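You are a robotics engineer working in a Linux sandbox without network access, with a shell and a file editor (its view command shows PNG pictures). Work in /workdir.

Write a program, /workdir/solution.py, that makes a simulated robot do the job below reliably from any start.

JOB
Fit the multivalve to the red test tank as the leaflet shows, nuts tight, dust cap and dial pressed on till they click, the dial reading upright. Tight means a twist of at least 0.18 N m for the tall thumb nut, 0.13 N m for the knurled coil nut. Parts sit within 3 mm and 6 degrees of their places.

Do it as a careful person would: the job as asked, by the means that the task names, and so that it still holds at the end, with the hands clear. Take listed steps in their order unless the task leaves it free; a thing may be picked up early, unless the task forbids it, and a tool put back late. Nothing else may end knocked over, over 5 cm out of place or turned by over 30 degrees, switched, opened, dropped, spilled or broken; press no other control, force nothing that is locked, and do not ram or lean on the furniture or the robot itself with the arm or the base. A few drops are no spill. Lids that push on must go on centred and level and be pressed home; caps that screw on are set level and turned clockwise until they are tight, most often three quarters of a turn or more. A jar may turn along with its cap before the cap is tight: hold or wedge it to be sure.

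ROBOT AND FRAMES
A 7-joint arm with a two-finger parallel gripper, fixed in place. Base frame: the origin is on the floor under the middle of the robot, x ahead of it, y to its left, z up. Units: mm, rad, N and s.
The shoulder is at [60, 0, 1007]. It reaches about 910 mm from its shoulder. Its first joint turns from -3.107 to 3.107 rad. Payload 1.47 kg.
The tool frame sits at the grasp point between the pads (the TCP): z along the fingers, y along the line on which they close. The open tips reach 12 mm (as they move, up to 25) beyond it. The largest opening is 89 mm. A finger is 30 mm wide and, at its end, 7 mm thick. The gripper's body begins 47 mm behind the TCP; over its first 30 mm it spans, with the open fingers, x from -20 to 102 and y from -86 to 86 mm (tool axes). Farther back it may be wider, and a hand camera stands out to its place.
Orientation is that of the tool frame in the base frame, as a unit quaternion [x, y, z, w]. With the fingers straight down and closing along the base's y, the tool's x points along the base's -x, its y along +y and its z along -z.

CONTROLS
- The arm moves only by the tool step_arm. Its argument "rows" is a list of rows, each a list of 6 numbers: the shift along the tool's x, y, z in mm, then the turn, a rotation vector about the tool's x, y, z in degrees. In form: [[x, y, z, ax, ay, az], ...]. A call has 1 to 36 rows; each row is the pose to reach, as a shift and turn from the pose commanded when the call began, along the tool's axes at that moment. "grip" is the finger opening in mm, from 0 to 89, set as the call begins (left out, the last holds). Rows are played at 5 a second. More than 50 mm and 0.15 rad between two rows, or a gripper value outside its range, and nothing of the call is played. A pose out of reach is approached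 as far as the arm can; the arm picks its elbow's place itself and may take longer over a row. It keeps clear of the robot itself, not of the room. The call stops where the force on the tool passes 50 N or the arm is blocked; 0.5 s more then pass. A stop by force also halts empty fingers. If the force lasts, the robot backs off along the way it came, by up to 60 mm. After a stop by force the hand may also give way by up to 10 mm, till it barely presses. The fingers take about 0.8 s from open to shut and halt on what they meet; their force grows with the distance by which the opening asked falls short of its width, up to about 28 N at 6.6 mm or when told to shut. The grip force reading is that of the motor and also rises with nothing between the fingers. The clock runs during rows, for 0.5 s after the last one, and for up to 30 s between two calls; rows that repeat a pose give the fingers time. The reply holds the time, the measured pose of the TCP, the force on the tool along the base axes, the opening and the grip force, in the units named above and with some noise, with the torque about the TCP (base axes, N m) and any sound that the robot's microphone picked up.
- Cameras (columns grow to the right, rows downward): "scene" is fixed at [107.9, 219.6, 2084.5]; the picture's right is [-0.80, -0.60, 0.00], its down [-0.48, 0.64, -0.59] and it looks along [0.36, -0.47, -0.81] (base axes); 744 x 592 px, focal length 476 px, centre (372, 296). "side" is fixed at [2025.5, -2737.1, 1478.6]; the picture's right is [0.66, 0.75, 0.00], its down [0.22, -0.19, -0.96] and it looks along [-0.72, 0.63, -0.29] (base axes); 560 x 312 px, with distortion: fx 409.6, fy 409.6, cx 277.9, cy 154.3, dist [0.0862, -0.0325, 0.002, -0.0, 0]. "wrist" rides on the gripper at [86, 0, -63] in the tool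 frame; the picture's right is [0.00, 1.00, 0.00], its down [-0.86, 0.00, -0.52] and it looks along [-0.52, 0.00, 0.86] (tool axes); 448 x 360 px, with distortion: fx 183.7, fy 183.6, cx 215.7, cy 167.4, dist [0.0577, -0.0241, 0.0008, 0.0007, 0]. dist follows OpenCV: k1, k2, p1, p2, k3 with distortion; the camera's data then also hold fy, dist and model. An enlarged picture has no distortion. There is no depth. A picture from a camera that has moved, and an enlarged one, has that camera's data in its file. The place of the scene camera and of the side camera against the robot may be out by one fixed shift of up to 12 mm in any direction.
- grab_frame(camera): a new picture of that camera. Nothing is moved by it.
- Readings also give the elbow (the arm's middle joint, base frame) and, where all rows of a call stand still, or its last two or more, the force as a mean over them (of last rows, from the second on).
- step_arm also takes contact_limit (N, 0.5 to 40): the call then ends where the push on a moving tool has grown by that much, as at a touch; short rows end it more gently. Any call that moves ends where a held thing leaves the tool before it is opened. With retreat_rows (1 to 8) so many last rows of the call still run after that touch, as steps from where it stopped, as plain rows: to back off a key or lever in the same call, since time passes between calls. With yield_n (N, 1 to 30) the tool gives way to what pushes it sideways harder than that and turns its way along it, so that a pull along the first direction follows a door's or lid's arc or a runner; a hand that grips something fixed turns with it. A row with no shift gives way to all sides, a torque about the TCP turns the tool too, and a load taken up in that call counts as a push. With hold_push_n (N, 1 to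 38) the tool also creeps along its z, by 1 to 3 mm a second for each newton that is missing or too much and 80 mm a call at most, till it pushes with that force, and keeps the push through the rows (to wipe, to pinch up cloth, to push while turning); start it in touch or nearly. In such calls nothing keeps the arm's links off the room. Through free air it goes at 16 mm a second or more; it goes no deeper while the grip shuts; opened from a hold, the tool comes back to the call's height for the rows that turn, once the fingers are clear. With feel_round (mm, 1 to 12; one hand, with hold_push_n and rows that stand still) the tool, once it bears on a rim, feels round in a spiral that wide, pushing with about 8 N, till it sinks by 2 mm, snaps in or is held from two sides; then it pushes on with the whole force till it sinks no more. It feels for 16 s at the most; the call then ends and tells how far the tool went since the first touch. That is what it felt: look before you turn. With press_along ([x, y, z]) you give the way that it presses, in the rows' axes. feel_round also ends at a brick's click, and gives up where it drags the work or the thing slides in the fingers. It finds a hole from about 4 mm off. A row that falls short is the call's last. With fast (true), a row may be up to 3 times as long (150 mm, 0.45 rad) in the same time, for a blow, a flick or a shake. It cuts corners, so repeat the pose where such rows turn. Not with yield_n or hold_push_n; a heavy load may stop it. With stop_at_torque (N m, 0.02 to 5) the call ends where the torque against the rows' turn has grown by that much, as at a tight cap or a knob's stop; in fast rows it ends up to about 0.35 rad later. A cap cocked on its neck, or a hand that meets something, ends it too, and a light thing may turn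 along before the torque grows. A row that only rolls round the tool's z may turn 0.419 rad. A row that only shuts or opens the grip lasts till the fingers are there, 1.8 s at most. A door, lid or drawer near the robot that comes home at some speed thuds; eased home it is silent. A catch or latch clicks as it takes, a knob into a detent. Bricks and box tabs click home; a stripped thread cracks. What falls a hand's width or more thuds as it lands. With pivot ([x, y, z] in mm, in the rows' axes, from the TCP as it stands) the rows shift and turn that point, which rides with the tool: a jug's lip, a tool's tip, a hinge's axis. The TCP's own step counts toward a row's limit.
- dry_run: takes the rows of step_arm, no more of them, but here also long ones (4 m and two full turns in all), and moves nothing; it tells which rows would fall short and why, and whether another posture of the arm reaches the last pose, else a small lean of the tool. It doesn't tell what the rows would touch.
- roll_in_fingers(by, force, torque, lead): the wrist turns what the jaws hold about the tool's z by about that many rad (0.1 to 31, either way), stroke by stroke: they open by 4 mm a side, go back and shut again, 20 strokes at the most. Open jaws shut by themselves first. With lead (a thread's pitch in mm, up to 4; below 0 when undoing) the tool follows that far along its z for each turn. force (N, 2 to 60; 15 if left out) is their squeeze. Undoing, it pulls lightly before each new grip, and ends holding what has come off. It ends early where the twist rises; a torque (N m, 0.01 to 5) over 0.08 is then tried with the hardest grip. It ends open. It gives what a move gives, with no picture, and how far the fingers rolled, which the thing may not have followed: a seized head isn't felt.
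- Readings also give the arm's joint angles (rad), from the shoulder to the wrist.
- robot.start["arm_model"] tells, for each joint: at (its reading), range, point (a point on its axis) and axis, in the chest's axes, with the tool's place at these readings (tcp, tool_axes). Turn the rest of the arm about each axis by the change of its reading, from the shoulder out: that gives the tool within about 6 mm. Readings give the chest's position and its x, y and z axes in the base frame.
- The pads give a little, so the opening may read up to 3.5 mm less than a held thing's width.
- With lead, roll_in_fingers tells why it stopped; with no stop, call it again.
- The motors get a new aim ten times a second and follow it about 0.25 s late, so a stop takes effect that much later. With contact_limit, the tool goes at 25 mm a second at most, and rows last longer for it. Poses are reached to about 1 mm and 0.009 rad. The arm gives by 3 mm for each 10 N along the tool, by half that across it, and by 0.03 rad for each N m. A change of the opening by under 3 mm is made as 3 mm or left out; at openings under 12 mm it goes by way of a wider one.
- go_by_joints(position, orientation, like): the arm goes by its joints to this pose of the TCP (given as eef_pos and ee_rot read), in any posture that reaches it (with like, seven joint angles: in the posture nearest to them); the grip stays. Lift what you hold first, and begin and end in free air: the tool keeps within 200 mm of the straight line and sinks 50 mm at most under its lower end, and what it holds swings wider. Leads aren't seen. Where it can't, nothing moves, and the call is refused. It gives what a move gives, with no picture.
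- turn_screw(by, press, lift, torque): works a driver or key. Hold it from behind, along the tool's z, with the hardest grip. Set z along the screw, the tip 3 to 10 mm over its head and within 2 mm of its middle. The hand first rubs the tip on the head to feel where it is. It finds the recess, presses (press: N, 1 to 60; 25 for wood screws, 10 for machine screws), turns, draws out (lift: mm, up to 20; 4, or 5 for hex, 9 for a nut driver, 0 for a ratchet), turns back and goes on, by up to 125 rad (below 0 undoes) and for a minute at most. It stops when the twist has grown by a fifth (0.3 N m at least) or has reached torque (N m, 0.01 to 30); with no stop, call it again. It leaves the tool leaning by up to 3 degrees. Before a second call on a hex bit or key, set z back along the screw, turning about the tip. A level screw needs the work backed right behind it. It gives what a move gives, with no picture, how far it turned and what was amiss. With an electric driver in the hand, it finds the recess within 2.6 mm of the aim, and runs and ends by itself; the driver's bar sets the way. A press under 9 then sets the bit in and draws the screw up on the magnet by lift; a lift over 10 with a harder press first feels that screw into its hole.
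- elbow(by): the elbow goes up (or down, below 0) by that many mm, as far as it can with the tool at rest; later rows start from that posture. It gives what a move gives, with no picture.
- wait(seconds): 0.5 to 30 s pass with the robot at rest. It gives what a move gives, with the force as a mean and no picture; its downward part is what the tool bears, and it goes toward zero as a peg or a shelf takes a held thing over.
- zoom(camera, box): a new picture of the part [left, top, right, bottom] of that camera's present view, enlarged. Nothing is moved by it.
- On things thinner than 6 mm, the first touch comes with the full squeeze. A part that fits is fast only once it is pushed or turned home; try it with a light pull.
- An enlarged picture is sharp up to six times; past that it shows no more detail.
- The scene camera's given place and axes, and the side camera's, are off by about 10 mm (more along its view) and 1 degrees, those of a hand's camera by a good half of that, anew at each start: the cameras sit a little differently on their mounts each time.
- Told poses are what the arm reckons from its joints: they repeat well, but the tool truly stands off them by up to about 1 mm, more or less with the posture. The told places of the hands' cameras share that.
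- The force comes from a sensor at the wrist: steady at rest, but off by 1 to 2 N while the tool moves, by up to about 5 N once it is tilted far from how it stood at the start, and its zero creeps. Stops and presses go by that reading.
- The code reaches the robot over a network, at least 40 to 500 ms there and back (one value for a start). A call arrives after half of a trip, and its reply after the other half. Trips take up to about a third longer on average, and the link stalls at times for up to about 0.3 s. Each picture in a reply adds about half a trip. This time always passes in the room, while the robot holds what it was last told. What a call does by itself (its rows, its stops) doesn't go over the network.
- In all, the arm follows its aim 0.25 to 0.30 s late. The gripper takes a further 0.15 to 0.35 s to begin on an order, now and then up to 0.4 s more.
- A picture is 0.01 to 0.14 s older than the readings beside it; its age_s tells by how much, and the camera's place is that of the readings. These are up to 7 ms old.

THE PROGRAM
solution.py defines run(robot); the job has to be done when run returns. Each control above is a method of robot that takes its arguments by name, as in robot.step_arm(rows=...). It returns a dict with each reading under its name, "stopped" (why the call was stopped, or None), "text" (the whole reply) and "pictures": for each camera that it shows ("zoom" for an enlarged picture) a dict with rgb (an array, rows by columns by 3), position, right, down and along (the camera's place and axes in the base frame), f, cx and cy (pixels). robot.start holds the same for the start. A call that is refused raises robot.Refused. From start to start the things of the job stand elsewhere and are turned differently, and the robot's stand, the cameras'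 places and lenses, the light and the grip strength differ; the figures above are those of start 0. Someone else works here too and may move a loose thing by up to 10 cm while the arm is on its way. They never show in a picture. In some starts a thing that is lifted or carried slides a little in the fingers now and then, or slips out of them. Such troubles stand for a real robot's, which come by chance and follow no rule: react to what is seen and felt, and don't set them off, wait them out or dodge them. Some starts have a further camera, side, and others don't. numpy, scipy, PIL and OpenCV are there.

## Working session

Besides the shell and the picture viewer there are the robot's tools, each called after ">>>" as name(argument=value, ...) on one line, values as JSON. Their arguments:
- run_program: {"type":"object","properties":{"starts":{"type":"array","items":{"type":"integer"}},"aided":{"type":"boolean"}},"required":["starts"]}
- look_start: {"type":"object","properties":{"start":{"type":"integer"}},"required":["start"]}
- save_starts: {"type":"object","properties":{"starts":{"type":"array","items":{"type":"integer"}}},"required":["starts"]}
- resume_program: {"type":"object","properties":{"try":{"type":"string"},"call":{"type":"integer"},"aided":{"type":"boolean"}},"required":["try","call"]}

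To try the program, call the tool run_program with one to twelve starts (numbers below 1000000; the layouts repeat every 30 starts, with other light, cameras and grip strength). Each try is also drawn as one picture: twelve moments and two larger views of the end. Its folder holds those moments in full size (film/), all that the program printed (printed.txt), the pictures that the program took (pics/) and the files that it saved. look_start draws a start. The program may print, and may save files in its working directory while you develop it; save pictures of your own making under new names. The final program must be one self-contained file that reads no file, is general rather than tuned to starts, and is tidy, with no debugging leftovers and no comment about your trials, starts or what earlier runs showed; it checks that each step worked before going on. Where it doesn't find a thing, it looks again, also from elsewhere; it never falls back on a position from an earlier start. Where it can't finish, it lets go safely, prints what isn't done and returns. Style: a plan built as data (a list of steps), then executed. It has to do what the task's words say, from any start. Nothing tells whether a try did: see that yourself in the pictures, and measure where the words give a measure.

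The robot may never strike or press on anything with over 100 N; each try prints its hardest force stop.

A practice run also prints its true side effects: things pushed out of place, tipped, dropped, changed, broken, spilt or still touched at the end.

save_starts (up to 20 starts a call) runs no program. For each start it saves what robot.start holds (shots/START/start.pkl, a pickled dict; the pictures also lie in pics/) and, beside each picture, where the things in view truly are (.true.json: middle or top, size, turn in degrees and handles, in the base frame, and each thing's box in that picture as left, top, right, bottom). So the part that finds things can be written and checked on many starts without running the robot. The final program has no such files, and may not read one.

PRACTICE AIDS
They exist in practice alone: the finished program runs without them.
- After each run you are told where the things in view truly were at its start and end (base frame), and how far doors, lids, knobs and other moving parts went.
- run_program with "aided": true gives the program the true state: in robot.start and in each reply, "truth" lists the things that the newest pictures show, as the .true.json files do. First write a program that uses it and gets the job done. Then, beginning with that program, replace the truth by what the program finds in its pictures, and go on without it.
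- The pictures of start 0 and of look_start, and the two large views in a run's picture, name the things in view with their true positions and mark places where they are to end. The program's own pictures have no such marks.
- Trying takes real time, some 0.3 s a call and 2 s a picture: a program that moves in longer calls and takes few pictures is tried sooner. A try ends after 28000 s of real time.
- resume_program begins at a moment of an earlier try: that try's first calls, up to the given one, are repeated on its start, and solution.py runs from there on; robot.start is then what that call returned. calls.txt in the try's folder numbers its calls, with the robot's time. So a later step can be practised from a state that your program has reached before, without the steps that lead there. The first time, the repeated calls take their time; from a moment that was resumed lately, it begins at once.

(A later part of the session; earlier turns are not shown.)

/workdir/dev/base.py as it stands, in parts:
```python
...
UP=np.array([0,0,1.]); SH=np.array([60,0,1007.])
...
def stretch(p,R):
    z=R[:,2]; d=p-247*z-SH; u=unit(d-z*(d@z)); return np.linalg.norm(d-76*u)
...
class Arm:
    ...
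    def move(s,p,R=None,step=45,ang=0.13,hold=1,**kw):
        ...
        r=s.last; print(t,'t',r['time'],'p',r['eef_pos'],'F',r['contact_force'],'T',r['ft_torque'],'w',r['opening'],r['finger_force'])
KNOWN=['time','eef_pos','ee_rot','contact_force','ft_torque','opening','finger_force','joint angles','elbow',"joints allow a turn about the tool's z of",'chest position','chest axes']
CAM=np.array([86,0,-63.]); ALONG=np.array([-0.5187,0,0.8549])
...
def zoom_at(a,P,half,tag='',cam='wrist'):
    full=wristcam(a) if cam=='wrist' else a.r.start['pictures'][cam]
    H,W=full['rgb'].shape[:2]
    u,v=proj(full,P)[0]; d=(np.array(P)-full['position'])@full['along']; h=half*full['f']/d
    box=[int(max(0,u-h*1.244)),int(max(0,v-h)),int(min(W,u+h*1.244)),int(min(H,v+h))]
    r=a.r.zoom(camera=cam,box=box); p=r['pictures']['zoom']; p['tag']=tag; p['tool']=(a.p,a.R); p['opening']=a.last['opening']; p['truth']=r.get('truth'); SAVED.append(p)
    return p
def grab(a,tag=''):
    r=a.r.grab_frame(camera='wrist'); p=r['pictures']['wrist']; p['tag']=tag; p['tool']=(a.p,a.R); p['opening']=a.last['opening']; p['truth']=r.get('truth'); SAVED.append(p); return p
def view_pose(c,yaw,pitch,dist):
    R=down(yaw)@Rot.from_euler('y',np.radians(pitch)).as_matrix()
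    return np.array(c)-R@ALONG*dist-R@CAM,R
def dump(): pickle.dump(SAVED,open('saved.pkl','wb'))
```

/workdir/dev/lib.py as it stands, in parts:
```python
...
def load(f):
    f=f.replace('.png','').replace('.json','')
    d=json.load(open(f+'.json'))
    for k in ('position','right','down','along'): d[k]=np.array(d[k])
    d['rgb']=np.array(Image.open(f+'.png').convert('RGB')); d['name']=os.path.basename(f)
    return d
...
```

View /workdir/pics/a.png

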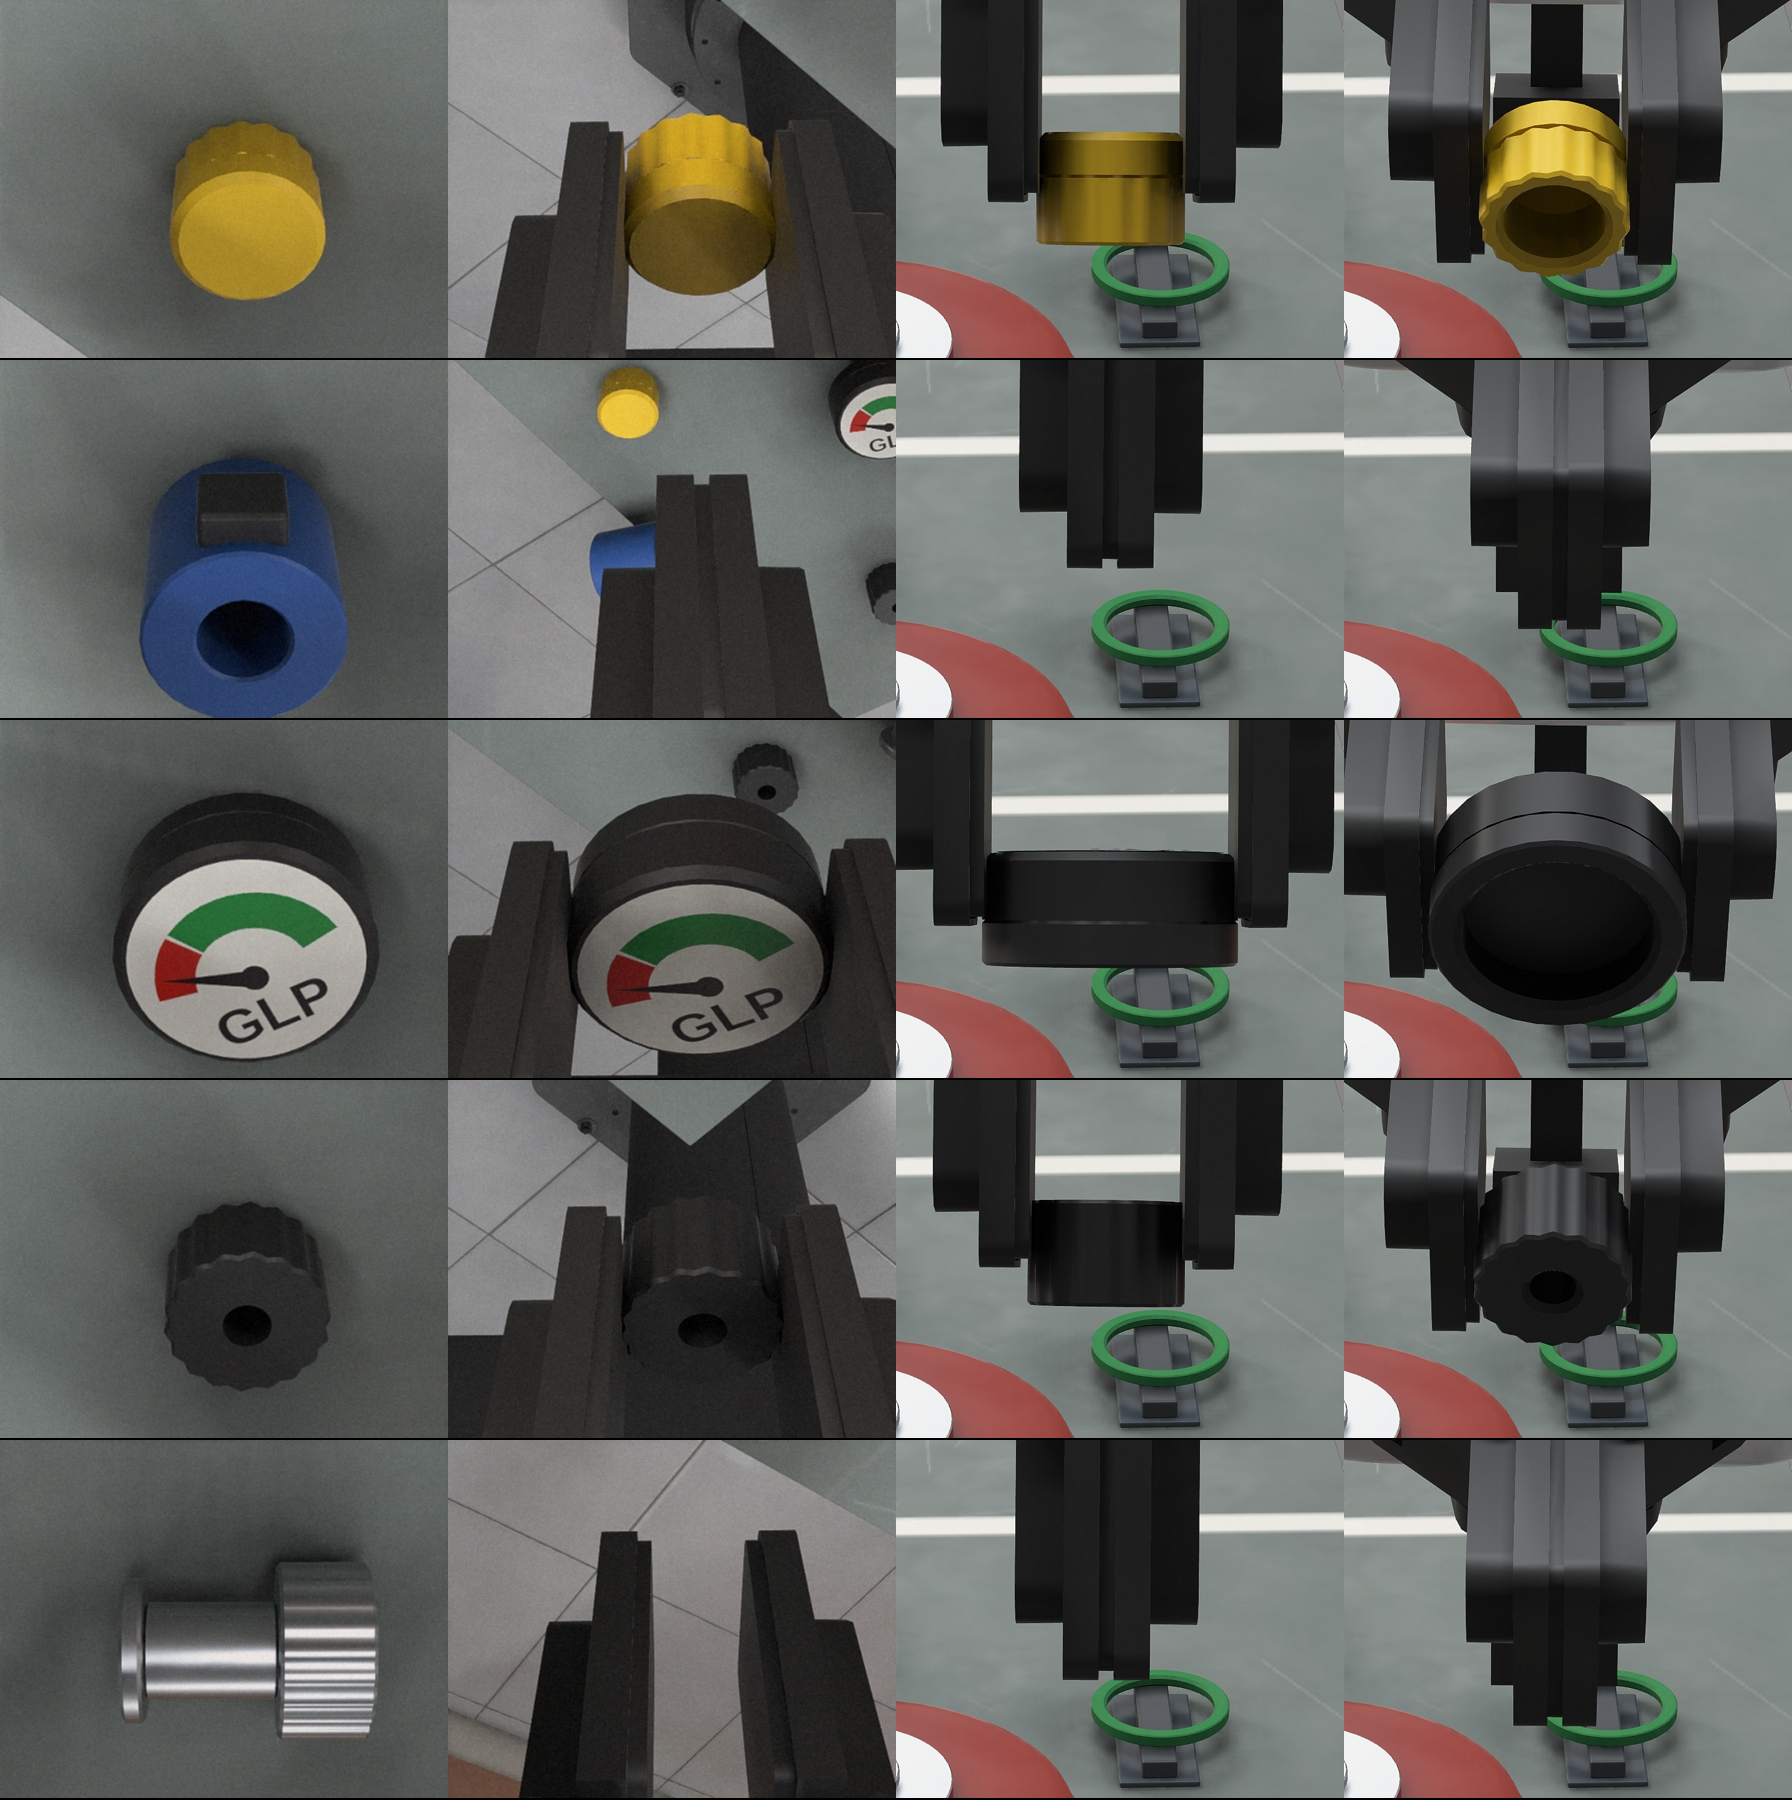

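```bash
mkdir -p /workdir/src; cd /workdir; cat > src/10_geometry.py <<'EOF'
"""Fits the multivalve to the red test tank in the order of the leaflet.

The wrist camera is calibrated on the tank, and every part is located by fitting the
edges of its shape to enlarged pictures. Lengths are in mm, poses are 4 x 4 matrices.
"""
from dataclasses import dataclass
from functools import lru_cache

import cv2
import numpy as np
from scipy import ndimage
from scipy.spatial.transform import Rotation

X, Y, Z = np.eye(3)
DEG = np.pi / 180


# ---------------------------------------------------------------- poses

def unit(v):
    return v / (np.linalg.norm(v, axis=-1, keepdims=True) + 1e-12)


def length(v):
    return float(np.linalg.norm(v))


def wrap(angle):
    return (angle + np.pi) % (2 * np.pi) - np.pi


def heading(v):
    return float(np.arctan2(v[1], v[0]))


def between(a, b):
    return float(np.arccos(np.clip(unit(a) @ unit(b), -1, 1)))


def shift(x, y=None, z=None):
    pose = np.eye(4)
    pose[:3, 3] = x if y is None else (x, y, z)
    return pose


def turn(vector):
    pose = np.eye(4)
    pose[:3, :3] = cv2.Rodrigues(np.asarray(vector, float))[0]
    return pose


def turn_of(pose):
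    return Rotation.from_matrix(pose[:3, :3]).as_rotvec()


def turn_between(a, b):
    """The rotation vector of the shortest turn from direction a to direction b."""
    return unit(np.cross(a, b)) * between(a, b)


def inverse(pose):
    result = np.eye(4)
    result[:3, :3] = pose[:3, :3].T
    result[:3, 3] = -pose[:3, :3].T @ pose[:3, 3]
    return result


def apply(pose, points):
    return np.asarray(points, float) @ pose[:3, :3].T + pose[:3, 3]


def place(pose):
    return pose[:3, 3]


def axis(pose):
    return pose[:3, 2]


def put_at(pose, point):
    result = pose.copy()
    result[:3, 3] = point
    return result


def nudged(pose, change):
    """The pose after a shift and a turn, both given along its own axes."""
    return pose @ shift(change[:3]) @ turn(change[3:6])


def pointing_down(yaw):
    """A tool pose with the fingers straight down and the camera towards yaw."""
    return turn(Z * yaw) @ turn(X * np.pi)


# ---------------------------------------------------------------- solids

@dataclass(frozen=True)
class Tube:
    """An upright cylinder. edges: t top rim, b bottom rim, s sides, T and B the bore's rims."""
    x: float
    y: float
    radius: float
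    low: float
    high: float
    bore: float = 0.0
    edges: str = "tsb"

    def distance(self, points):
        rho = np.hypot(points[..., 0] - self.x, points[..., 1] - self.y)
        across = np.maximum(rho - self.radius, self.bore - rho) if self.bore else rho - self.radius
        along = np.maximum(self.low - points[..., 2], points[..., 2] - self.high)
        outside = np.hypot(np.maximum(across, 0), np.maximum(along, 0))
        return outside + np.minimum(np.maximum(across, along), 0)

    def blocks(self, eye, rays, grow):
        ox, oy = eye[0] - self.x, eye[1] - self.y
        a = rays[:, 0] ** 2 + rays[:, 1] ** 2 + 1e-9
        middle = -(ox * rays[:, 0] + oy * rays[:, 1]) / a

        def half_chord(radius):
            return np.sqrt(np.maximum(middle ** 2 - (ox * ox + oy * oy - radius ** 2) / a, 0))

        ends = (np.array([[self.low - grow], [self.high + grow]]) - eye[2]) / (rays[:, 2] + 1e-9)
        half = half_chord(self.radius + grow)
        enter = np.maximum(np.maximum(ends.min(0), middle - half), 0)
        leave = np.minimum(np.minimum(ends.max(0), middle + half), 1)
        hit = enter < leave
        if self.bore:
            half = half_chord(self.bore - grow)
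            hit &= (enter < middle - half) | (leave > middle + half)
        return hit

    def outline(self, eye, spacing):
        pieces = []
        for code, radius, z in (("t", self.radius, self.high), ("b", self.radius, self.low),
                                ("T", self.bore, self.high), ("B", self.bore, self.low)):
            if code in self.edges:
                count = int(np.clip(2 * np.pi * radius / spacing, 12, 120))
                angles = np.arange(count) * 2 * np.pi / count
                cos, sin = np.cos(angles), np.sin(angles)
                pieces.append(np.c_[self.x + radius * cos, self.y + radius * sin,
                                    np.full(count, z), -sin, cos, np.zeros(count)])
        away = np.hypot(eye[0] - self.x, eye[1] - self.y)
        if "s" in self.edges and away > 1.3 * self.radius:
            for side in (-1, 1):
                angle = heading((eye[0] - self.x, eye[1] - self.y)) + side * np.arccos(self.radius / away)
                x, y = self.x + self.radius * np.cos(angle), self.y + self.radius * np.sin(angle)
                pieces.append(segment((x, y, self.low), (x, y, self.high), spacing))
        return pieces

    def hull(self):
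        angles = np.arange(24) * np.pi / 12
        return np.array([(self.x + self.radius * np.cos(a), self.y + self.radius * np.sin(a), z)
                         for a in angles for z in (self.low, self.high)])


@dataclass(frozen=True)
class Block:
    """A box between two corners. edges names the axes along which its edges show."""
    low: tuple
    high: tuple
    edges: str = "xyz"

    def distance(self, points):
        gap = np.maximum(np.array(self.low) - points, points - np.array(self.high))
        return np.linalg.norm(np.maximum(gap, 0), axis=-1) + np.minimum(gap.max(-1), 0)

    def blocks(self, eye, rays, grow):
        a = (np.array(self.low) - grow - eye) / (rays + 1e-9)
        b = (np.array(self.high) + grow - eye) / (rays + 1e-9)
        return np.maximum(np.minimum(a, b).max(1), 0) < np.minimum(np.maximum(a, b).min(1), 1)

    def outline(self, eye, spacing):
        corners = self.hull()
        return [segment(corners[i], corners[i | bit], spacing)
                for name, bit in zip("xyz", (4, 2, 1)) if name in self.edges
                for i in range(8) if not i & bit]

    def hull(self):
        xs, ys, zs = zip(self.low, self.high)
        return np.array([(x, y, z) for x in xs for y in ys for z in zs], float)


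def segment(a, b, spacing):
    """Points along a line, each followed by the line's direction."""
    a, b = np.asarray(a, float), np.asarray(b, float)
    count = int(np.clip(length(b - a) / spacing, 1, 60))
    steps = (np.arange(count)[:, None] + 0.5) / count
    return np.c_[a + (b - a) * steps, np.tile(unit(b - a), (count, 1))]


@lru_cache(maxsize=256)
def hull_of(shape):
    return np.vstack([solid.hull() for solid in shape])


def distance_to(shape, pose, points):
    local = apply(inverse(pose), points)
    return np.min([solid.distance(local) for solid in shape], axis=0)


def hidden_by(shape, pose, eye, points, grow):
    """Which points are hidden from the eye by the shape, taken larger by grow."""
    back = inverse(pose)
    eye = apply(back, eye)
    rays = apply(back, points) - eye
    hidden = np.zeros(len(rays), bool)
    for solid in shape:
        hidden |= solid.blocks(eye, rays, grow)
    return hidden


EOF
cat > src/30_picture.py <<'EOF'
# ---------------------------------------------------------------- pictures and edge fitting

class Picture:
    """One camera picture. mount is the camera's error of place, shared by all of its pictures."""

    def __init__(self, data, mount=None, tool=None, opening=None):
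        self.rgb = np.asarray(data["rgb"])
        self.smooth = cv2.GaussianBlur(self.rgb.astype(np.float32), (0, 0), 0.8)
        self.focal = np.array([data["f"], data.get("fy", data["f"])], float)
        self.centre = np.array([data["cx"], data["cy"]], float)
        self.dist = np.array(data.get("dist", np.zeros(5)), float)
        self.told = shift(data["position"])
        axes = np.c_[data["right"], data["down"], data["along"]]
        self.told[:3, :3] = Rotation.from_matrix(axes).as_matrix()
        self.mount = np.zeros(6) if mount is None else mount
        self.tool, self.opening = tool, opening

    @property
    def pose(self):
        return nudged(self.told, self.mount)

    @property
    def eye(self):
        return place(self.pose)

    def project(self, points, pose=None):
        """Pixel places of points; those far outside the view land far outside the picture."""
        local = apply(inverse(self.pose if pose is None else pose), points)
        flat = local[..., :2] / np.maximum(local[..., 2:], 1e-3)
        if self.dist.any():
            k1, k2, p1, p2, _ = self.dist
            x, y = flat[..., 0], flat[..., 1]
            r2 = np.minimum(x * x + y * y, 3.0)
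            gain = 1 + k1 * r2 + k2 * r2 * r2
            bent = np.stack([x * gain + 2 * p1 * x * y + p2 * (r2 + 2 * x * x),
                             y * gain + p1 * (r2 + 2 * y * y) + 2 * p2 * x * y], -1)
            flat = np.where(r2[..., None] < 3.0, bent, flat * 10)
        return np.clip(flat * self.focal + self.centre - 0.5, -3e4, 3e4)

    def rays(self, pixels):
        flat = (np.asarray(pixels, float).reshape(-1, 2) + 0.5 - self.centre) / self.focal
        if self.dist.any():
            flat = cv2.undistortPoints(flat[:, None], np.eye(3), self.dist)[:, 0]
        return unit(np.c_[flat, np.ones(len(flat))] @ self.pose[:3, :3].T)

    def on_level(self, pixels, height):
        rays = self.rays(pixels)
        return self.eye + rays * (height - self.eye[2]) / np.minimum(rays[:, 2:], -1e-3)

    def scale_at(self, point):
        """Pixels for each mm at that point."""
        return self.focal[0] / max((point - self.eye) @ axis(self.pose), 20.0)

    def shows(self, pixels, border=2):
        height, width = self.rgb.shape[:2]
        return ((pixels[..., 0] > border) & (pixels[..., 0] < width - 1 - border)
                & (pixels[..., 1] > border) & (pixels[..., 1] < height - 1 - border))

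    def hides(self, points, others=()):
        """Which points lie behind the hand or behind other things."""
        hidden = np.zeros(len(points), bool)
        eye = self.eye
        if self.tool is not None:
            hidden |= hidden_by(hand_in_view(round(self.opening, 1)), self.tool, eye, points, 0.4)
        for shape, pose in others:
            hidden |= hidden_by(shape, pose, eye, points, -0.3)
        return hidden


def sample(image, pixels):
    """Values of an image at an array of pixel places."""
    flat = pixels.reshape(-1, 2).astype(np.float32)
    padded = np.resize(flat, (-(-len(flat) // 1024), 1024, 2))
    values = cv2.remap(image, padded, None, cv2.INTER_LINEAR, borderMode=cv2.BORDER_REPLICATE)
    return values.reshape(-1, *image.shape[2:])[:len(flat)].reshape(pixels.shape[:-1] + image.shape[2:])


def visible_edges(picture, shape, pose, others, spacing):
    """Edge points of a shape that the picture shows: own places, pixels and pixel normals."""
    eye = apply(inverse(pose), picture.eye)
    edges = np.vstack([piece for solid in shape for piece in solid.outline(eye, spacing)])
    edges = edges[~hidden_by(shape, np.eye(4), eye, edges[:, :3], -0.05)]
    points = apply(pose, edges[:, :3])
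    pixels = picture.project(points)
    keep = picture.shows(pixels) & ~picture.hides(points, others)
    edges, pixels = edges[keep], pixels[keep]
    along = unit(picture.project(apply(pose, edges[:, :3] + 0.05 * edges[:, 3:])) - pixels)
    return edges[:, :3], pixels, along[:, ::-1] * (1, -1)


def nearest_edges(picture, pixels, normals, reach):
    """Offset along each normal to a strong edge within reach pixels, and the edge's strength."""
    span = int(np.ceil(reach)) + 2
    steps = np.arange(-span, span + 1)
    line = pixels[:, None] + normals[:, None] * steps[None, :, None]
    along = (normals[:, ::-1] * (1, -1))[:, None]
    profile = np.mean([sample(picture.smooth, line + along * k) for k in (-3, -1.5, 0, 1.5, 3)], axis=0)
    profile = np.sqrt(profile + 8) * 22
    slope = np.linalg.norm(profile[:, 2:] - profile[:, :-2], axis=2) / 3.5
    middle, before, after = slope[:, 1:-1], slope[:, :-2], slope[:, 2:]
    peak = (middle >= before) & (middle > after)
    worth = peak * middle / (middle + 10) * np.exp(-(steps[2:-2] / (reach + 0.5)) ** 2)
    index = np.arange(len(pixels)), worth.argmax(1)
    bend = np.minimum(before[index] + after[index] - 2 * middle[index], -1e-6)
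    offset = steps[2:-2][index[1]] + np.clip(0.5 * (before[index] - after[index]) / bend, -1, 1)
    return offset, middle[index] * peak[index]


@dataclass
class Fit:
    pose: np.ndarray
    quality: float
    count: int


def refine(pictures, shape, pose, slack, others=(), reaches=(3, 2, 1.2, 0.8, 0.6), prior=None):
    """Fits a shape's edges to pictures.

    slack holds the expected error of the prior pose along and about its own axes;
    a zero keeps that value fixed.
    """
    slack = np.asarray(slack, float)
    free = np.flatnonzero(slack)
    prior = pose if prior is None else prior
    gap = inverse(prior) @ pose
    change = np.r_[place(gap), turn_of(gap)]
    spacing = float(np.clip(np.ptp(hull_of(shape), axis=0).max() / 30, 1.0, 3.0))
    for reach in reaches:
        pose = nudged(prior, change)
        matches = [match_edges(picture, shape, pose, others, spacing, reach) for picture in pictures]

        def errors(values):
            trial = nudged(prior, values)
            return np.concatenate([match.errors(trial) for match in matches])

        weights = np.concatenate([match.weights for match in matches])
        if len(weights) < 12:
            return Fit(pose, 0.0, len(weights))
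        change = robust_step(errors, change, free, slack, weights, reach)
    pose = nudged(prior, change)
    matches = [match_edges(picture, shape, pose, others, spacing, 0.6) for picture in pictures]
    support = np.concatenate([match.support for match in matches])
    return Fit(pose, float(support.mean()) if len(support) else 0.0, len(support))


@dataclass
class Match:
    """Edge points of a shape, paired with the edges found beside them in a picture."""
    picture: Picture
    points: np.ndarray
    found: np.ndarray
    normals: np.ndarray
    weights: np.ndarray
    support: np.ndarray
    scale: float

    def errors(self, pose, camera=None):
        pixels = self.picture.project(apply(pose, self.points), camera)
        return ((pixels - self.found) * self.normals).sum(1) / self.scale


def match_edges(picture, shape, pose, others, spacing, reach):
    points, pixels, normals = visible_edges(picture, shape, pose, others, spacing)
    if not len(points):
        return Match(picture, points, pixels, normals, np.zeros(0), np.zeros(0), 1.0)
    scale = picture.scale_at(apply(pose, points.mean(0)))
    offset, strength = nearest_edges(picture, pixels, normals, max(reach * scale, 1.5))
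    weights = strength ** 2 / (strength ** 2 + 3.0 ** 2)
    support = weights * np.exp(-0.5 * (offset / max(0.4 * scale, 0.8)) ** 2)
    return Match(picture, points, pixels + normals * offset[:, None], normals, weights, support, scale)


def robust_step(errors, values, free, slack, weights, reach):
    """Reweighted least squares on errors (mm), with a pull of each value towards zero."""
    residual = errors(values)
    nudges = np.minimum(slack[free], 1.0) * 1e-3
    slopes = np.array([(errors(values + np.eye(len(values))[i] * step) - residual) / step
                       for i, step in zip(free, nudges)]).T
    step = np.zeros(len(free))
    for width in reach * np.array([1.0, 0.6, 0.4, 0.3, 0.3]):
        left = residual + slopes @ step
        trust = weights / (1 + (left / width) ** 2) ** 2 / max(0.8, reach) ** 2
        normal = slopes.T @ (slopes * trust[:, None]) + np.diag(slack[free] ** -2.0)
        step = -np.linalg.solve(normal, slopes.T @ (trust * residual) + values[free] / slack[free] ** 2)
    values = values.copy()
    values[free] += step
    return values


EOF
cat > src/20_shapes.py <<'EOF'
def tip_reach(opening):
    """How far the fingertips stand beyond the TCP."""
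    return float(np.sqrt(55.0 ** 2 - ((opening - 18) / 2) ** 2) - 30)


@lru_cache(maxsize=64)
def hand_in_view(opening):
    tip, half = tip_reach(opening), opening / 2
    solids = [Block((-24, -54, -150), (24, 54, -46))]
    for side in (-1, 1):
        for x, inner, outer, low, high in ((16, 0, 7, tip - 42, tip), (8, 7, 14, tip - 55, tip - 8),
                                           (15, -4, 43, -75, tip - 42)):
            ys = sorted((side * (half + inner), side * (half + outer)))
            solids.append(Block((-x, ys[0], low), (x, ys[1], high)))
    return tuple(solids)


EOF
cat dev/base.py > solution.py; cat >> solution.py <<'EOF'
def run(robot):
    a=Arm(robot)
    T={}
    for o in robot.start['truth']: T.setdefault(o['name'],[]).append(o)
    V=np.array(T['multivalve'][0]['centre']); y=np.radians(T['multivalve'][0]['yaw'])
    ex=np.array([np.cos(y),np.sin(y),0]); ey=np.cross(UP,ex)
    tank=V-ex*214-ey*40; tank[2]=812
    def look(q,yaw,pitch,dist,half,tag,side=0):
        az=np.arctan2(q[1],q[0]-60)
        p,R=view_pose(q,az+np.radians(yaw),pitch,dist)
        if stretch(p,R)>635: print('skip',tag,yaw,pitch); return
        a.move(p,R,hold=2)
        for h in half: zoom_at(a,q,h,tag)
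    for yaw,pitch,d in [(0,0,210),(90,0,210),(-90,0,210),(140,0,210),(-140,0,210),(0,30,210),(0,50,230),(90,30,200),(-90,30,200),(60,-20,220),(-60,-20,220),(0,0,300),(140,-25,230)]:
        look(tank,yaw,pitch,d,[85],'tank')
        if d==210 and pitch==0: grab(a,'full')
    a.move(a.p+[0,0,40])
    V[2]=815
    for yaw,pitch,d in [(0,0,210),(90,0,210),(-90,0,210),(140,0,210),(-140,0,210),(0,30,210),(0,50,230),(90,30,200),(-90,30,200),(140,-25,230),(-140,-25,230),(-140,-35,250)]:
        look(V,yaw,pitch,d,[75,42],'valve')
    q=np.array(T['seal ring'][0]['centre'])
    a.move([q[0],q[1],950])
    for yaw,pitch in [(0,0),(90,0),(-90,0),(0,30)]:
        look(q,yaw,pitch,190,[40],'ring')
    dump()
EOF
```

```text
(no output)
```

>>> run_program(starts=[14], aided=true)

```text
start 14: the program ran to its end; ended at 204 s after 89 calls; force stops 0; side effects: none; picture: runs/010_start14/film.png
truly, at the start (base frame, mm): seal ring middle [370.0, 265.0, 753.0], turned -90.0 degrees; multivalve middle [530.0, 196.0, 799.0], turned -90.0 degrees; valve coil middle [444.0, 546.0, 754.0], turned -167.0 degrees; tall thumb nut middle [538.0, 549.0, 753.0], turned 148.0 degrees; tall thumb nut middle [361.0, 404.0, 753.0], turned -97.0 degrees; dust cap middle [541.0, 298.0, 748.0], turned 85.0 degrees; level dial middle [632.0, 360.0, 748.0], turned -173.0 degrees; knurled coil nut middle [402.0, 643.0, 747.0], turned -4.0 degrees; multivalve leaflet middle [788.0, 393.0, 873.0], turned -89.0 degrees
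truly, at the end (base frame, mm): seal ring middle [370.0, 265.0, 753.0], turned -90.0 degrees; multivalve middle [530.0, 196.0, 799.0], turned -90.0 degrees; valve coil middle [444.0, 546.0, 754.0], turned -167.0 degrees; tall thumb nut middle [538.0, 549.0, 753.0], turned 148.0 degrees; tall thumb nut middle [361.0, 404.0, 753.0], turned -97.0 degrees; dust cap middle [541.0, 298.0, 748.0], turned 85.0 degrees; level dial middle [632.0, 360.0, 748.0], turned -173.0 degrees; knurled coil nut middle [402.0, 643.0, 747.0], turned -4.0 degrees; guide tube middle [625.0, -70.0, 764.0], turned -73.0 degrees
   !! ['mean force: [0.16, 0.14, -0.13]']
   !! ['mean force: [-0.25, 0.46, -0.23]']
   !! ['mean force: [-0.08, 0.27, 0.06]']
   !! ['mean force: [-0.5, 0.44, -0.01]']
   !! ['mean force: [0.07, 0.25, 0.02]']
   !! ['mean force: [0.11, 0.18, -0.08]']
   !! ['mean force: [0.03, 0.26, -0.28]']
   !! ['mean force: [0.05, -0.09, -0.08]']
   !! ['mean force: [0.22, 0.05, -0.25]']
   !! ['mean force: [0.14, 0.25, 0.0]']
   !! ['mean force: [0.59, 0.01, 0.09]']
   !! ['mean force: [-0.09, 0.08, -0.31]']
   !! ['mean force: [-0.23, -0.3, 0.11]']
   !! ['mean force: [-0.04, -0.07, -0.1]']
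   !! ['mean force: [-0.16, 0.16, -0.21]']
skip tank 0 0
   !! ['mean force: [0.06, 0.33, -0.04]']
   !! ['mean force: [-0.1, 0.22, -0.27]']
   !! ['mean force: [0.04, -0.1, -0.15]']
   !! ['mean force: [0.05, 0.01, -0.13]']
   !! ['mean force: [-0.06, 0.13, 0.23]']
   !! ['mean force: [0.16, -0.15, -0.01]']
   !! ['mean force: [-0.13, 0.09, -0.06]']
   !! ['mean force: [-0.03, -0.31, -0.14]']
   !! ['mean force: [0.51, -0.04, 0.11]']
   !! ['mean force: [-0.23, 0.24, -0.04]']
   !! ['mean force: [-0.07, 0.14, 0.21]']
   !! ['mean force: [0.07, 0.25, -0.11]']
   !! ['mean force: [-0.04, 0.46, -0.04]']
   !! ['mean force: [0.26, 0.36, -0.03]']
   !! ['mean force: [0.09, 0.03, -0.05]']
   !! ['mean force: [0.19, 0.05, 0.25]']
   !! ['mean force: [-0.08, 0.38, -0.15]']
   !! ['mean force: [-0.21, 0.06, -0.24]']
   !! ['mean force: [-0.13, 0.16, -0.14]']
   !! ['mean force: [0.0, 0.26, -0.09]']
   !! ['mean force: [0.24, 0.48, -0.44]']
   !! ['mean force: [0.34, -0.02, -0.05]']
   !! ['mean force: [-0.11, 0.04, -0.02]']
   !! ['mean force: [0.18, 0.12, 0.13]']
   !! ['mean force: [-0.29, 0.23, -0.13]']
   !! ['mean force: [0.18, 0.03, 0.04]']
   !! ['mean force: [-0.23, 0.26, -0.11]']
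```

```bash
cd /workdir; ls src dev runs; sed -i "s/^KNOWN=\['time',/KNOWN=['mean force','time',/" dev/base.py; python3 - <<'EOF'
import pickle,numpy as np
from PIL import Image, ImageDraw
S=pickle.load(open('runs/010_start14/saved.pkl','rb'))
print([(i,p['tag']) for i,p in enumerate(S)])
idx=[i for i,p in enumerate(S) if p['tag']=='valve']
sel=idx[0::2][:12]+idx[1::2][8:12]
W=Image.new('RGB',(448*4,360*4))
for k,i in enumerate(sel):
    im=Image.fromarray(S[i]['rgb']); ImageDraw.Draw(im).text((3,3),str(i),fill=(255,255,0)); W.paste(im,((k%4)*448,(k//4)*360))
W.save('pics/a.png')
EOF
```

```text
dev:
base.py
lib.py
mont.py

runs:
001_start0
003_start12
004_start12
005_start12
006_start12
007_start15
008_start15
009_start15
010_start14

src:
10_geometry.py
20_shapes.py
30_picture.py
[(0, 'tank'), (1, 'full'), (2, 'tank'), (3, 'full'), (4, 'tank'), (5, 'full'), (6, 'tank'), (7, 'full'), (8, 'tank'), (9, 'full'), (10, 'tank'), (11, 'tank'), (12, 'tank'), (13, 'tank'), (14, 'tank'), (15, 'tank'), (16, 'tank'), (17, 'valve'), (18, 'valve'), (19, 'valve'), (20, 'valve'), (21, 'valve'), (22, 'valve'), (23, 'valve'), (24, 'valve'), (25, 'valve'), (26, 'valve'), (27, 'valve'), (28, 'valve'), (29, 'valve'), (30, 'valve'), (31, 'valve'), (32, 'valve'), (33, 'valve'), (34, 'valve'), (35, 'valve'), (36, 'valve'), (37, 'valve'), (38, 'valve'), (39, 'valve'), (40, 'valve'), (41, 'ring'), (42, 'ring'), (43, 'ring'), (44, 'ring')]
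```

View /workdir/pics/a.png

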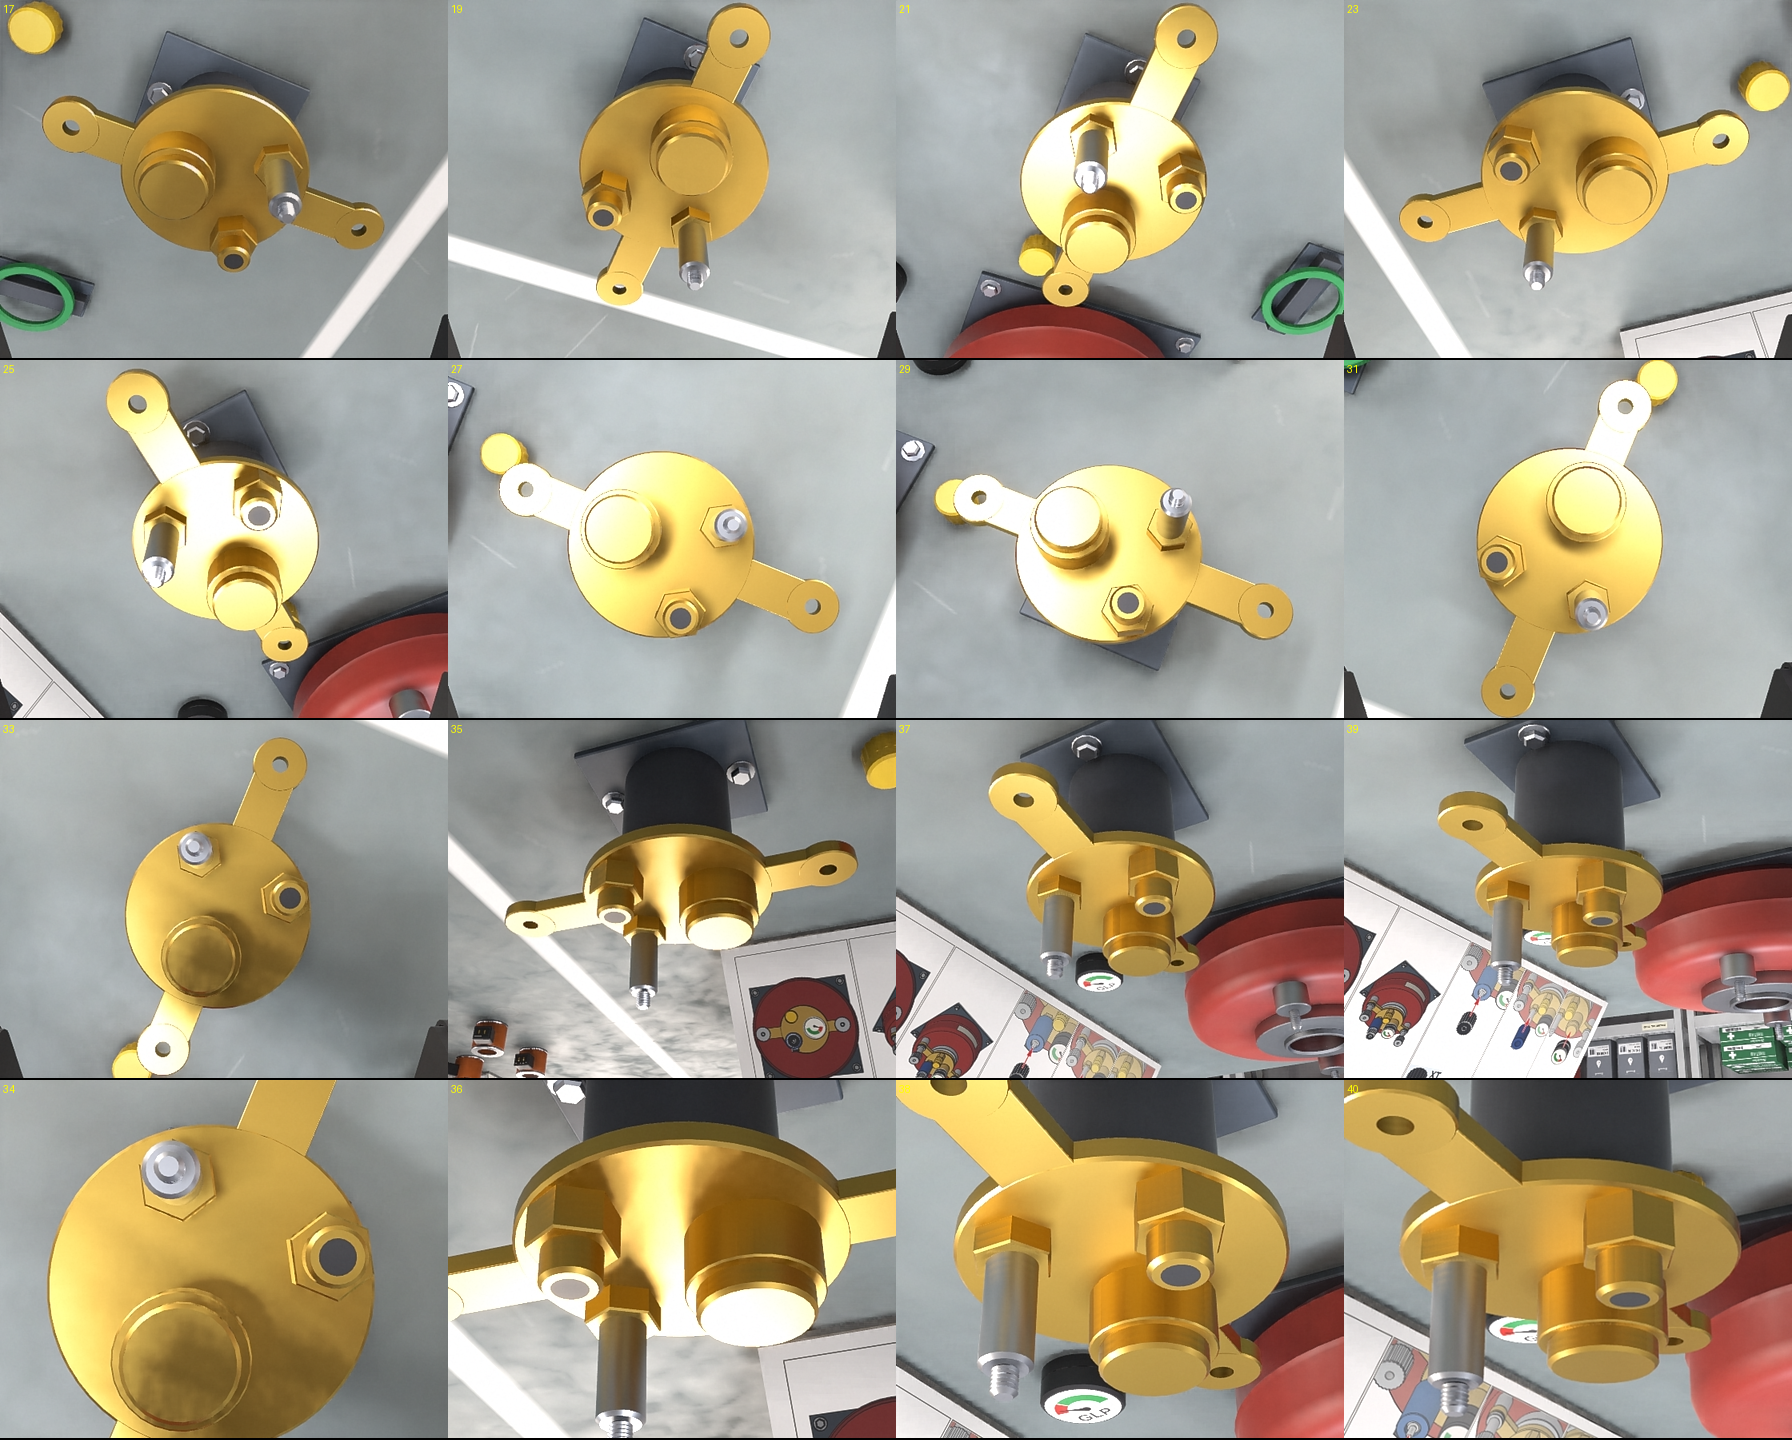

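```bash
cd /workdir; cat > dev/core.py <<'EOF'
import glob,os
_src=''.join(open(f).read() for f in sorted(glob.glob('/workdir/src/*.py')))
exec(compile(_src,'core_src','exec'))
import pickle
from PIL import Image, ImageDraw
def tool_of(d):
    T=np.eye(4); T[:3,3]=d['tool'][0]; T[:3,:3]=d['tool'][1]; return T
def overlay(pic,items,others=(),zoom=1,spacing=1.5):
    im=cv2.resize(pic.rgb,None,fx=zoom,fy=zoom,interpolation=cv2.INTER_CUBIC).copy()
    for shape,pose in items:
        _,px,_=visible_edges(pic,shape,pose,others,spacing)
        for u,v in px: cv2.circle(im,(int(round((u+.5)*zoom-.5)),int(round((v+.5)*zoom-.5))),0 if zoom<2 else 1,(255,0,255),-1)
    return im
def sheet(ims,out,cols=4):
    h=max(i.shape[0] for i in ims); w=max(i.shape[1] for i in ims)
    W=np.zeros((h*((len(ims)+cols-1)//cols),w*cols,3),np.uint8)
    for k,i in enumerate(ims): W[(k//cols)*h:(k//cols)*h+i.shape[0],(k%cols)*w:(k%cols)*w+i.shape[1]]=i
    Image.fromarray(W).save(out)
np.set_printoptions(precision=2,suppress=True,linewidth=160)
EOF
cat > dev/boot.py <<'EOF'
import sys; sys.path.insert(0,'/workdir/dev')
from core import *
from scipy.optimize import least_squares
S=pickle.load(open('runs/010_start14/saved.pkl','rb'))
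mount=np.zeros(6)
P=[Picture(d,mount) for d in S]
org={17:(0,0),19:(448,0),21:(896,0),23:(1344,0),25:(0,360),27:(448,360),29:(896,360),31:(1344,360),33:(0,720),35:(448,720),37:(896,720),39:(1344,720)}
F={'earL':{17:(71,127),19:(738,37),21:(1065,290),23:(1720,141),25:(284,645),27:(525,490),29:(979,497),31:(1625,406),33:(163,1049),35:(828,869),37:(1177,962)},
'earR':{17:(358,228),19:(619,289),21:(1186,38),23:(1425,220),25:(137,403),27:(812,605),29:(1265,610),31:(1507,691),33:(280,765),35:(529,924),37:(1023,799),39:(1472,824)},
'nip':{17:(233,261),19:(603,218),21:(1186,200),23:(1511,171),25:(259,515),27:(681,618),29:(1127,602),31:(1497,562),33:(290,898),35:(614,917),37:(1154,908),39:(1602,921)},
'boss':{17:(174,186),19:(693,165),21:(1097,245),23:(1617,196),25:(245,605),27:(616,527),29:(1066,516),31:(1586,501),33:(199,957),35:(722,932),37:(1139,962),39:(1558,955)},
'tip':{17:(287,212),19:(695,280),21:(1090,181),23:(1537,286),25:(158,579),27:(733,524),29:(1178,497),31:(1590,614),33:(194,847),35:(643,1005),37:(1055,973)}}
def res(x):
    mount[:]=x[:6]; out=[]
    for k,(n,o) in enumerate(F.items()):
        for i,uv in o.items(): out+=list(P[i].project(x[6+3*k:9+3*k])-(np.array(uv)-org[i]))
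    return out
r=least_squares(res,np.r_[np.zeros(6),np.tile([530,196,815],5)])
print(r.x[:3],r.x[3:6]/DEG,np.std(r.fun))
for k,n in enumerate(F): print(n,r.x[6+3*k:9+3*k])
EOF
python3 dev/boot.py
```

```text
[-1.4  -0.66  1.9 ] [0.59 0.87 0.55] 2.5496710475634057
earL [530.65 261.67 810.05]
earR [530.54 130.96 809.75]
nip [507.7  182.49 830.47]
boss [531.88 216.95 829.39]
tip [547.39 179.47 847.91]
```

```bash
cd /workdir; cat > dev/geom.py <<'EOF'
import sys; sys.path.insert(0,'/workdir/dev')
from core import *
from scipy.optimize import least_squares
S=pickle.load(open('runs/010_start14/saved.pkl','rb'))
mount=np.r_[-1.4,-.66,1.9,np.array([.59,.87,.55])*DEG]
P=[Picture(d,mount,tool_of(d),d['opening']) for d in S]
g=dict(vx=530.5,vy=200.3,vz=810,vyaw=-90,tx=490,ty=410,tz=810,tyaw=-90,
 fr=40,ft=5,eL=-61,eR=70,er=12,eh=3.6,bx=-17,by=1.5,b1r=16,b1h=13,b2r=13.5,b2h=19.5,nx=18,ny=-22.5,nr=7,nh=20.5,nd=4.2,px=21,py=17,pr=6,ph=33,
 tfr=42,tcr=21,tch=3,thr=18,sL=-61,sR=70,sr=10.5,sh=4.5)
def shapes(g):
    V=(Tube(0,0,g['fr'],-g['ft'],0),Tube(g['eL'],0,g['er'],-g['ft'],0,g['eh'],'tsbT'),Tube(g['eR'],0,g['er'],-g['ft'],0,g['eh'],'tsbT'),
       Tube(g['bx'],g['by'],g['b1r'],0,g['b1h'],0,'ts'),Tube(g['bx'],g['by'],g['b2r'],0,g['b2h'],0,'t'),Tube(g['nx'],g['ny'],g['nr'],12,g['nh'],g['nd'],'sT'),
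       Tube(g['px'],g['py'],g['pr'],7,g['ph'],0,'ts'),Tube(g['nx'],g['ny'],10,0,12,0,''),Tube(g['px'],g['py'],9,0,6,0,''),Block((-61,-9,-5),(70,9,0),''))
    T=(Tube(0,0,g['tfr'],-6,0,g['thr'],'t'),Tube(0,0,g['tcr'],0,g['tch'],g['thr'],'tT'),Tube(g['sL'],0,g['sr'],-10,g['sh'],0,'ts'),Tube(g['sR'],0,g['sr'],-10,g['sh'],0,'ts'))
    return V,T
def poses(g):
    return shift(g['vx'],g['vy'],g['vz'])@turn(Z*g['vyaw']*DEG),shift(g['tx'],g['ty'],g['tz'])@turn(Z*g['tyaw']*DEG)
keys=list(g)
def edge_list(shape,eye):
    out=[]
    for s in shape:
        if isinstance(s,Tube):
            for code,rad,z in (("t",s.radius,s.high),("b",s.radius,s.low),("T",s.bore,s.high)):
                if code in s.edges:
                    a=np.arange(48)*np.pi/24; out.append(np.c_[s.x+rad*np.cos(a),s.y+rad*np.sin(a),np.full(48,z),-np.sin(a),np.cos(a),0*a])
            if 's' in s.edges:
                away=max(np.hypot(eye[0]-s.x,eye[1]-s.y),s.radius*1.01)
                for side in (-1,1):
                    a=heading((eye[0]-s.x,eye[1]-s.y))+side*np.arccos(s.radius/away)
                    out.append(np.array([[s.x+s.radius*np.cos(a),s.y+s.radius*np.sin(a),z,0,0,1] for z in np.linspace(s.low+1,s.high-1,6)]))
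    return np.vstack(out)
use=[(i,0 if d['tag']=='valve' else 1) for i,d in enumerate(S) if d['tag'] in('valve','tank')]
stops={}; 
for i,k in use: stops.setdefault(tuple(S[i]['tool'][0]),len(stops))
sid={i:stops[tuple(S[i]['tool'][0])] for i,k in use}
jit=np.zeros((len(stops),3))
for it,reach in enumerate((4,3,2,1.5,1,.7,.6)):
    M=[]
    for i,k in use:
        p=P[i]; sh=shapes(g)[k]; T=poses(g)[k]@np.eye(4); T=shift(jit[sid[i]])@T; eye=apply(inverse(T),p.eye)
        E=edge_list(sh,eye); vis=~hidden_by(sh,np.eye(4),eye,E[:,:3],-.05); W=apply(T,E[:,:3]); px=p.project(W); vis&=p.shows(px)&~p.hides(W)
        n=unit(p.project(apply(T,E[:,:3]+.05*E[:,3:]))-px)[:,::-1]*(1,-1); sc=p.scale_at(place(T))
        off,st=nearest_edges(p,px[vis],n[vis],reach*sc)
        M.append((i,k,eye,vis,px[vis]+n[vis]*off[:,None],n[vis],np.sqrt(st**2/(st**2+9))/sc))
    cache={}
    def res(x):
        gg=dict(zip(keys,x[6:6+len(keys)])); sh=shapes(gg); Ts=poses(gg); J=x[6+len(keys):].reshape(-1,3); out=[]
        key=tuple(x[14:6+len(keys)])
        if key not in cache: cache[key]=[edge_list(sh[k],eye)[vis,:3] for i,k,eye,vis,*_ in M]
        for E,(i,k,eye,vis,f,n,w) in zip(cache[key],M):
            out.append(((P[i].project(apply(Ts[k],E)+J[sid[i]],nudged(P[i].told,x[:6]))-f)*n).sum(1)*w)
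        return np.concatenate(out+[J.ravel()*(3 if it<2 else .25)])
    x0=np.r_[mount,[g[k] for k in keys],jit.ravel()]
    r=least_squares(res,x0,loss='cauchy',f_scale=reach*.35,x_scale=np.r_[1,1,1,.01,.01,.01,np.ones(len(x0)-6)],max_nfev=5)
    mount[:]=r.x[:6]; g=dict(zip(keys,r.x[6:6+len(keys)])); jit=r.x[6+len(keys):].reshape(-1,3)
    print(reach,np.median(abs(r.fun)),mount[:3],mount[3:]/DEG,jit.std(0))
print({k:round(float(v),2) for k,v in g.items()}); print(jit.T)
sheet([overlay(P[i],[(shapes(g)[k],shift(jit[sid[i]])@poses(g)[k])]) for i,k in use if i in (0,2,6,10,11,14,15,16,18,20,28,30,35,36,38,40)],'pics/a.png')
pickle.dump((mount,g),open('dev/geom14.pkl','wb'))
EOF
time python3 dev/geom.py
```

```text
4 0.24664193246861937 [ 0.81 -1.81  1.01] [0.28 0.21 0.2 ] [0.14 0.12 0.21]
3 0.18168412092371694 [ 1.5  -2.03 -3.39] [0.22 0.04 0.41] [0.12 0.13 0.24]
2 0.15612474198047777 [ 1.51 -2.2  -4.99] [0.19 0.03 0.42] [0.13 0.16 0.32]
1.5 0.1404849016443495 [ 1.53 -2.29 -5.02] [0.16 0.03 0.43] [0.13 0.17 0.32]
1 0.12328649422313316 [ 1.47 -2.35 -5.  ] [0.15 0.04 0.41] [0.13 0.17 0.32]
0.7 0.10987223564200163 [ 1.42 -2.39 -4.63] [0.13 0.06 0.39] [0.12 0.17 0.31]
0.6 0.09851496046581747 [ 1.37 -2.41 -3.68] [0.13 0.07 0.38] [0.11 0.17 0.29]
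{'vx': 530.61, 'vy': 199.99, 'vz': 810.2, 'vyaw': -90.1, 'tx': 490.77, 'ty': 410.16, 'tz': 809.84, 'tyaw': -90.05, 'fr': 40.19, 'ft': 5.79, 'eL': -63.3, 'eR': 70.69, 'er': 11.43, 'eh': 3.29, 'bx': -17.62, 'by': 0.07, 'b1r': 16.23, 'b1h': 14.84, 'b2r': 13.71, 'b2h': 20.44, 'nx': 17.93, 'ny': -23.36, 'nr': 7.07, 'nh': 20.68, 'nd': 4.07, 'px': 20.98, 'py': 17.29, 'pr': 6.07, 'ph': 32.98, 'tfr': 40.48, 'tcr': 19.87, 'tch': 2.53, 'thr': 18.11, 'sL': -63.08, 'sR': 71.16, 'sr': 10.02, 'sh': 4.84}
[[-0.15 -0.04  0.13  0.03  0.03 -0.05 -0.17 -0.08  0.03  0.13  0.09  0.03 -0.   -0.11  0.12 -0.15 -0.09 -0.    0.14 -0.15  0.07  0.26  0.06 -0.12]
 [-0.06 -0.06 -0.25  0.02 -0.04  0.13  0.23 -0.01 -0.01  0.27 -0.32  0.09 -0.1   0.06 -0.26 -0.   -0.06  0.11  0.04 -0.1  -0.08  0.04 -0.05  0.5 ]
 [ 0.06 -0.    0.3   0.41  0.17 -0.43 -0.58 -0.39 -0.38  0.16  0.36  0.09  0.23  0.07  0.    0.12  0.01 -0.01 -0.68  0.13  0.37 -0.13 -0.2  -0.13]]
real	0m29.895s
user	0m36.085s
sys	0m0.395s
```

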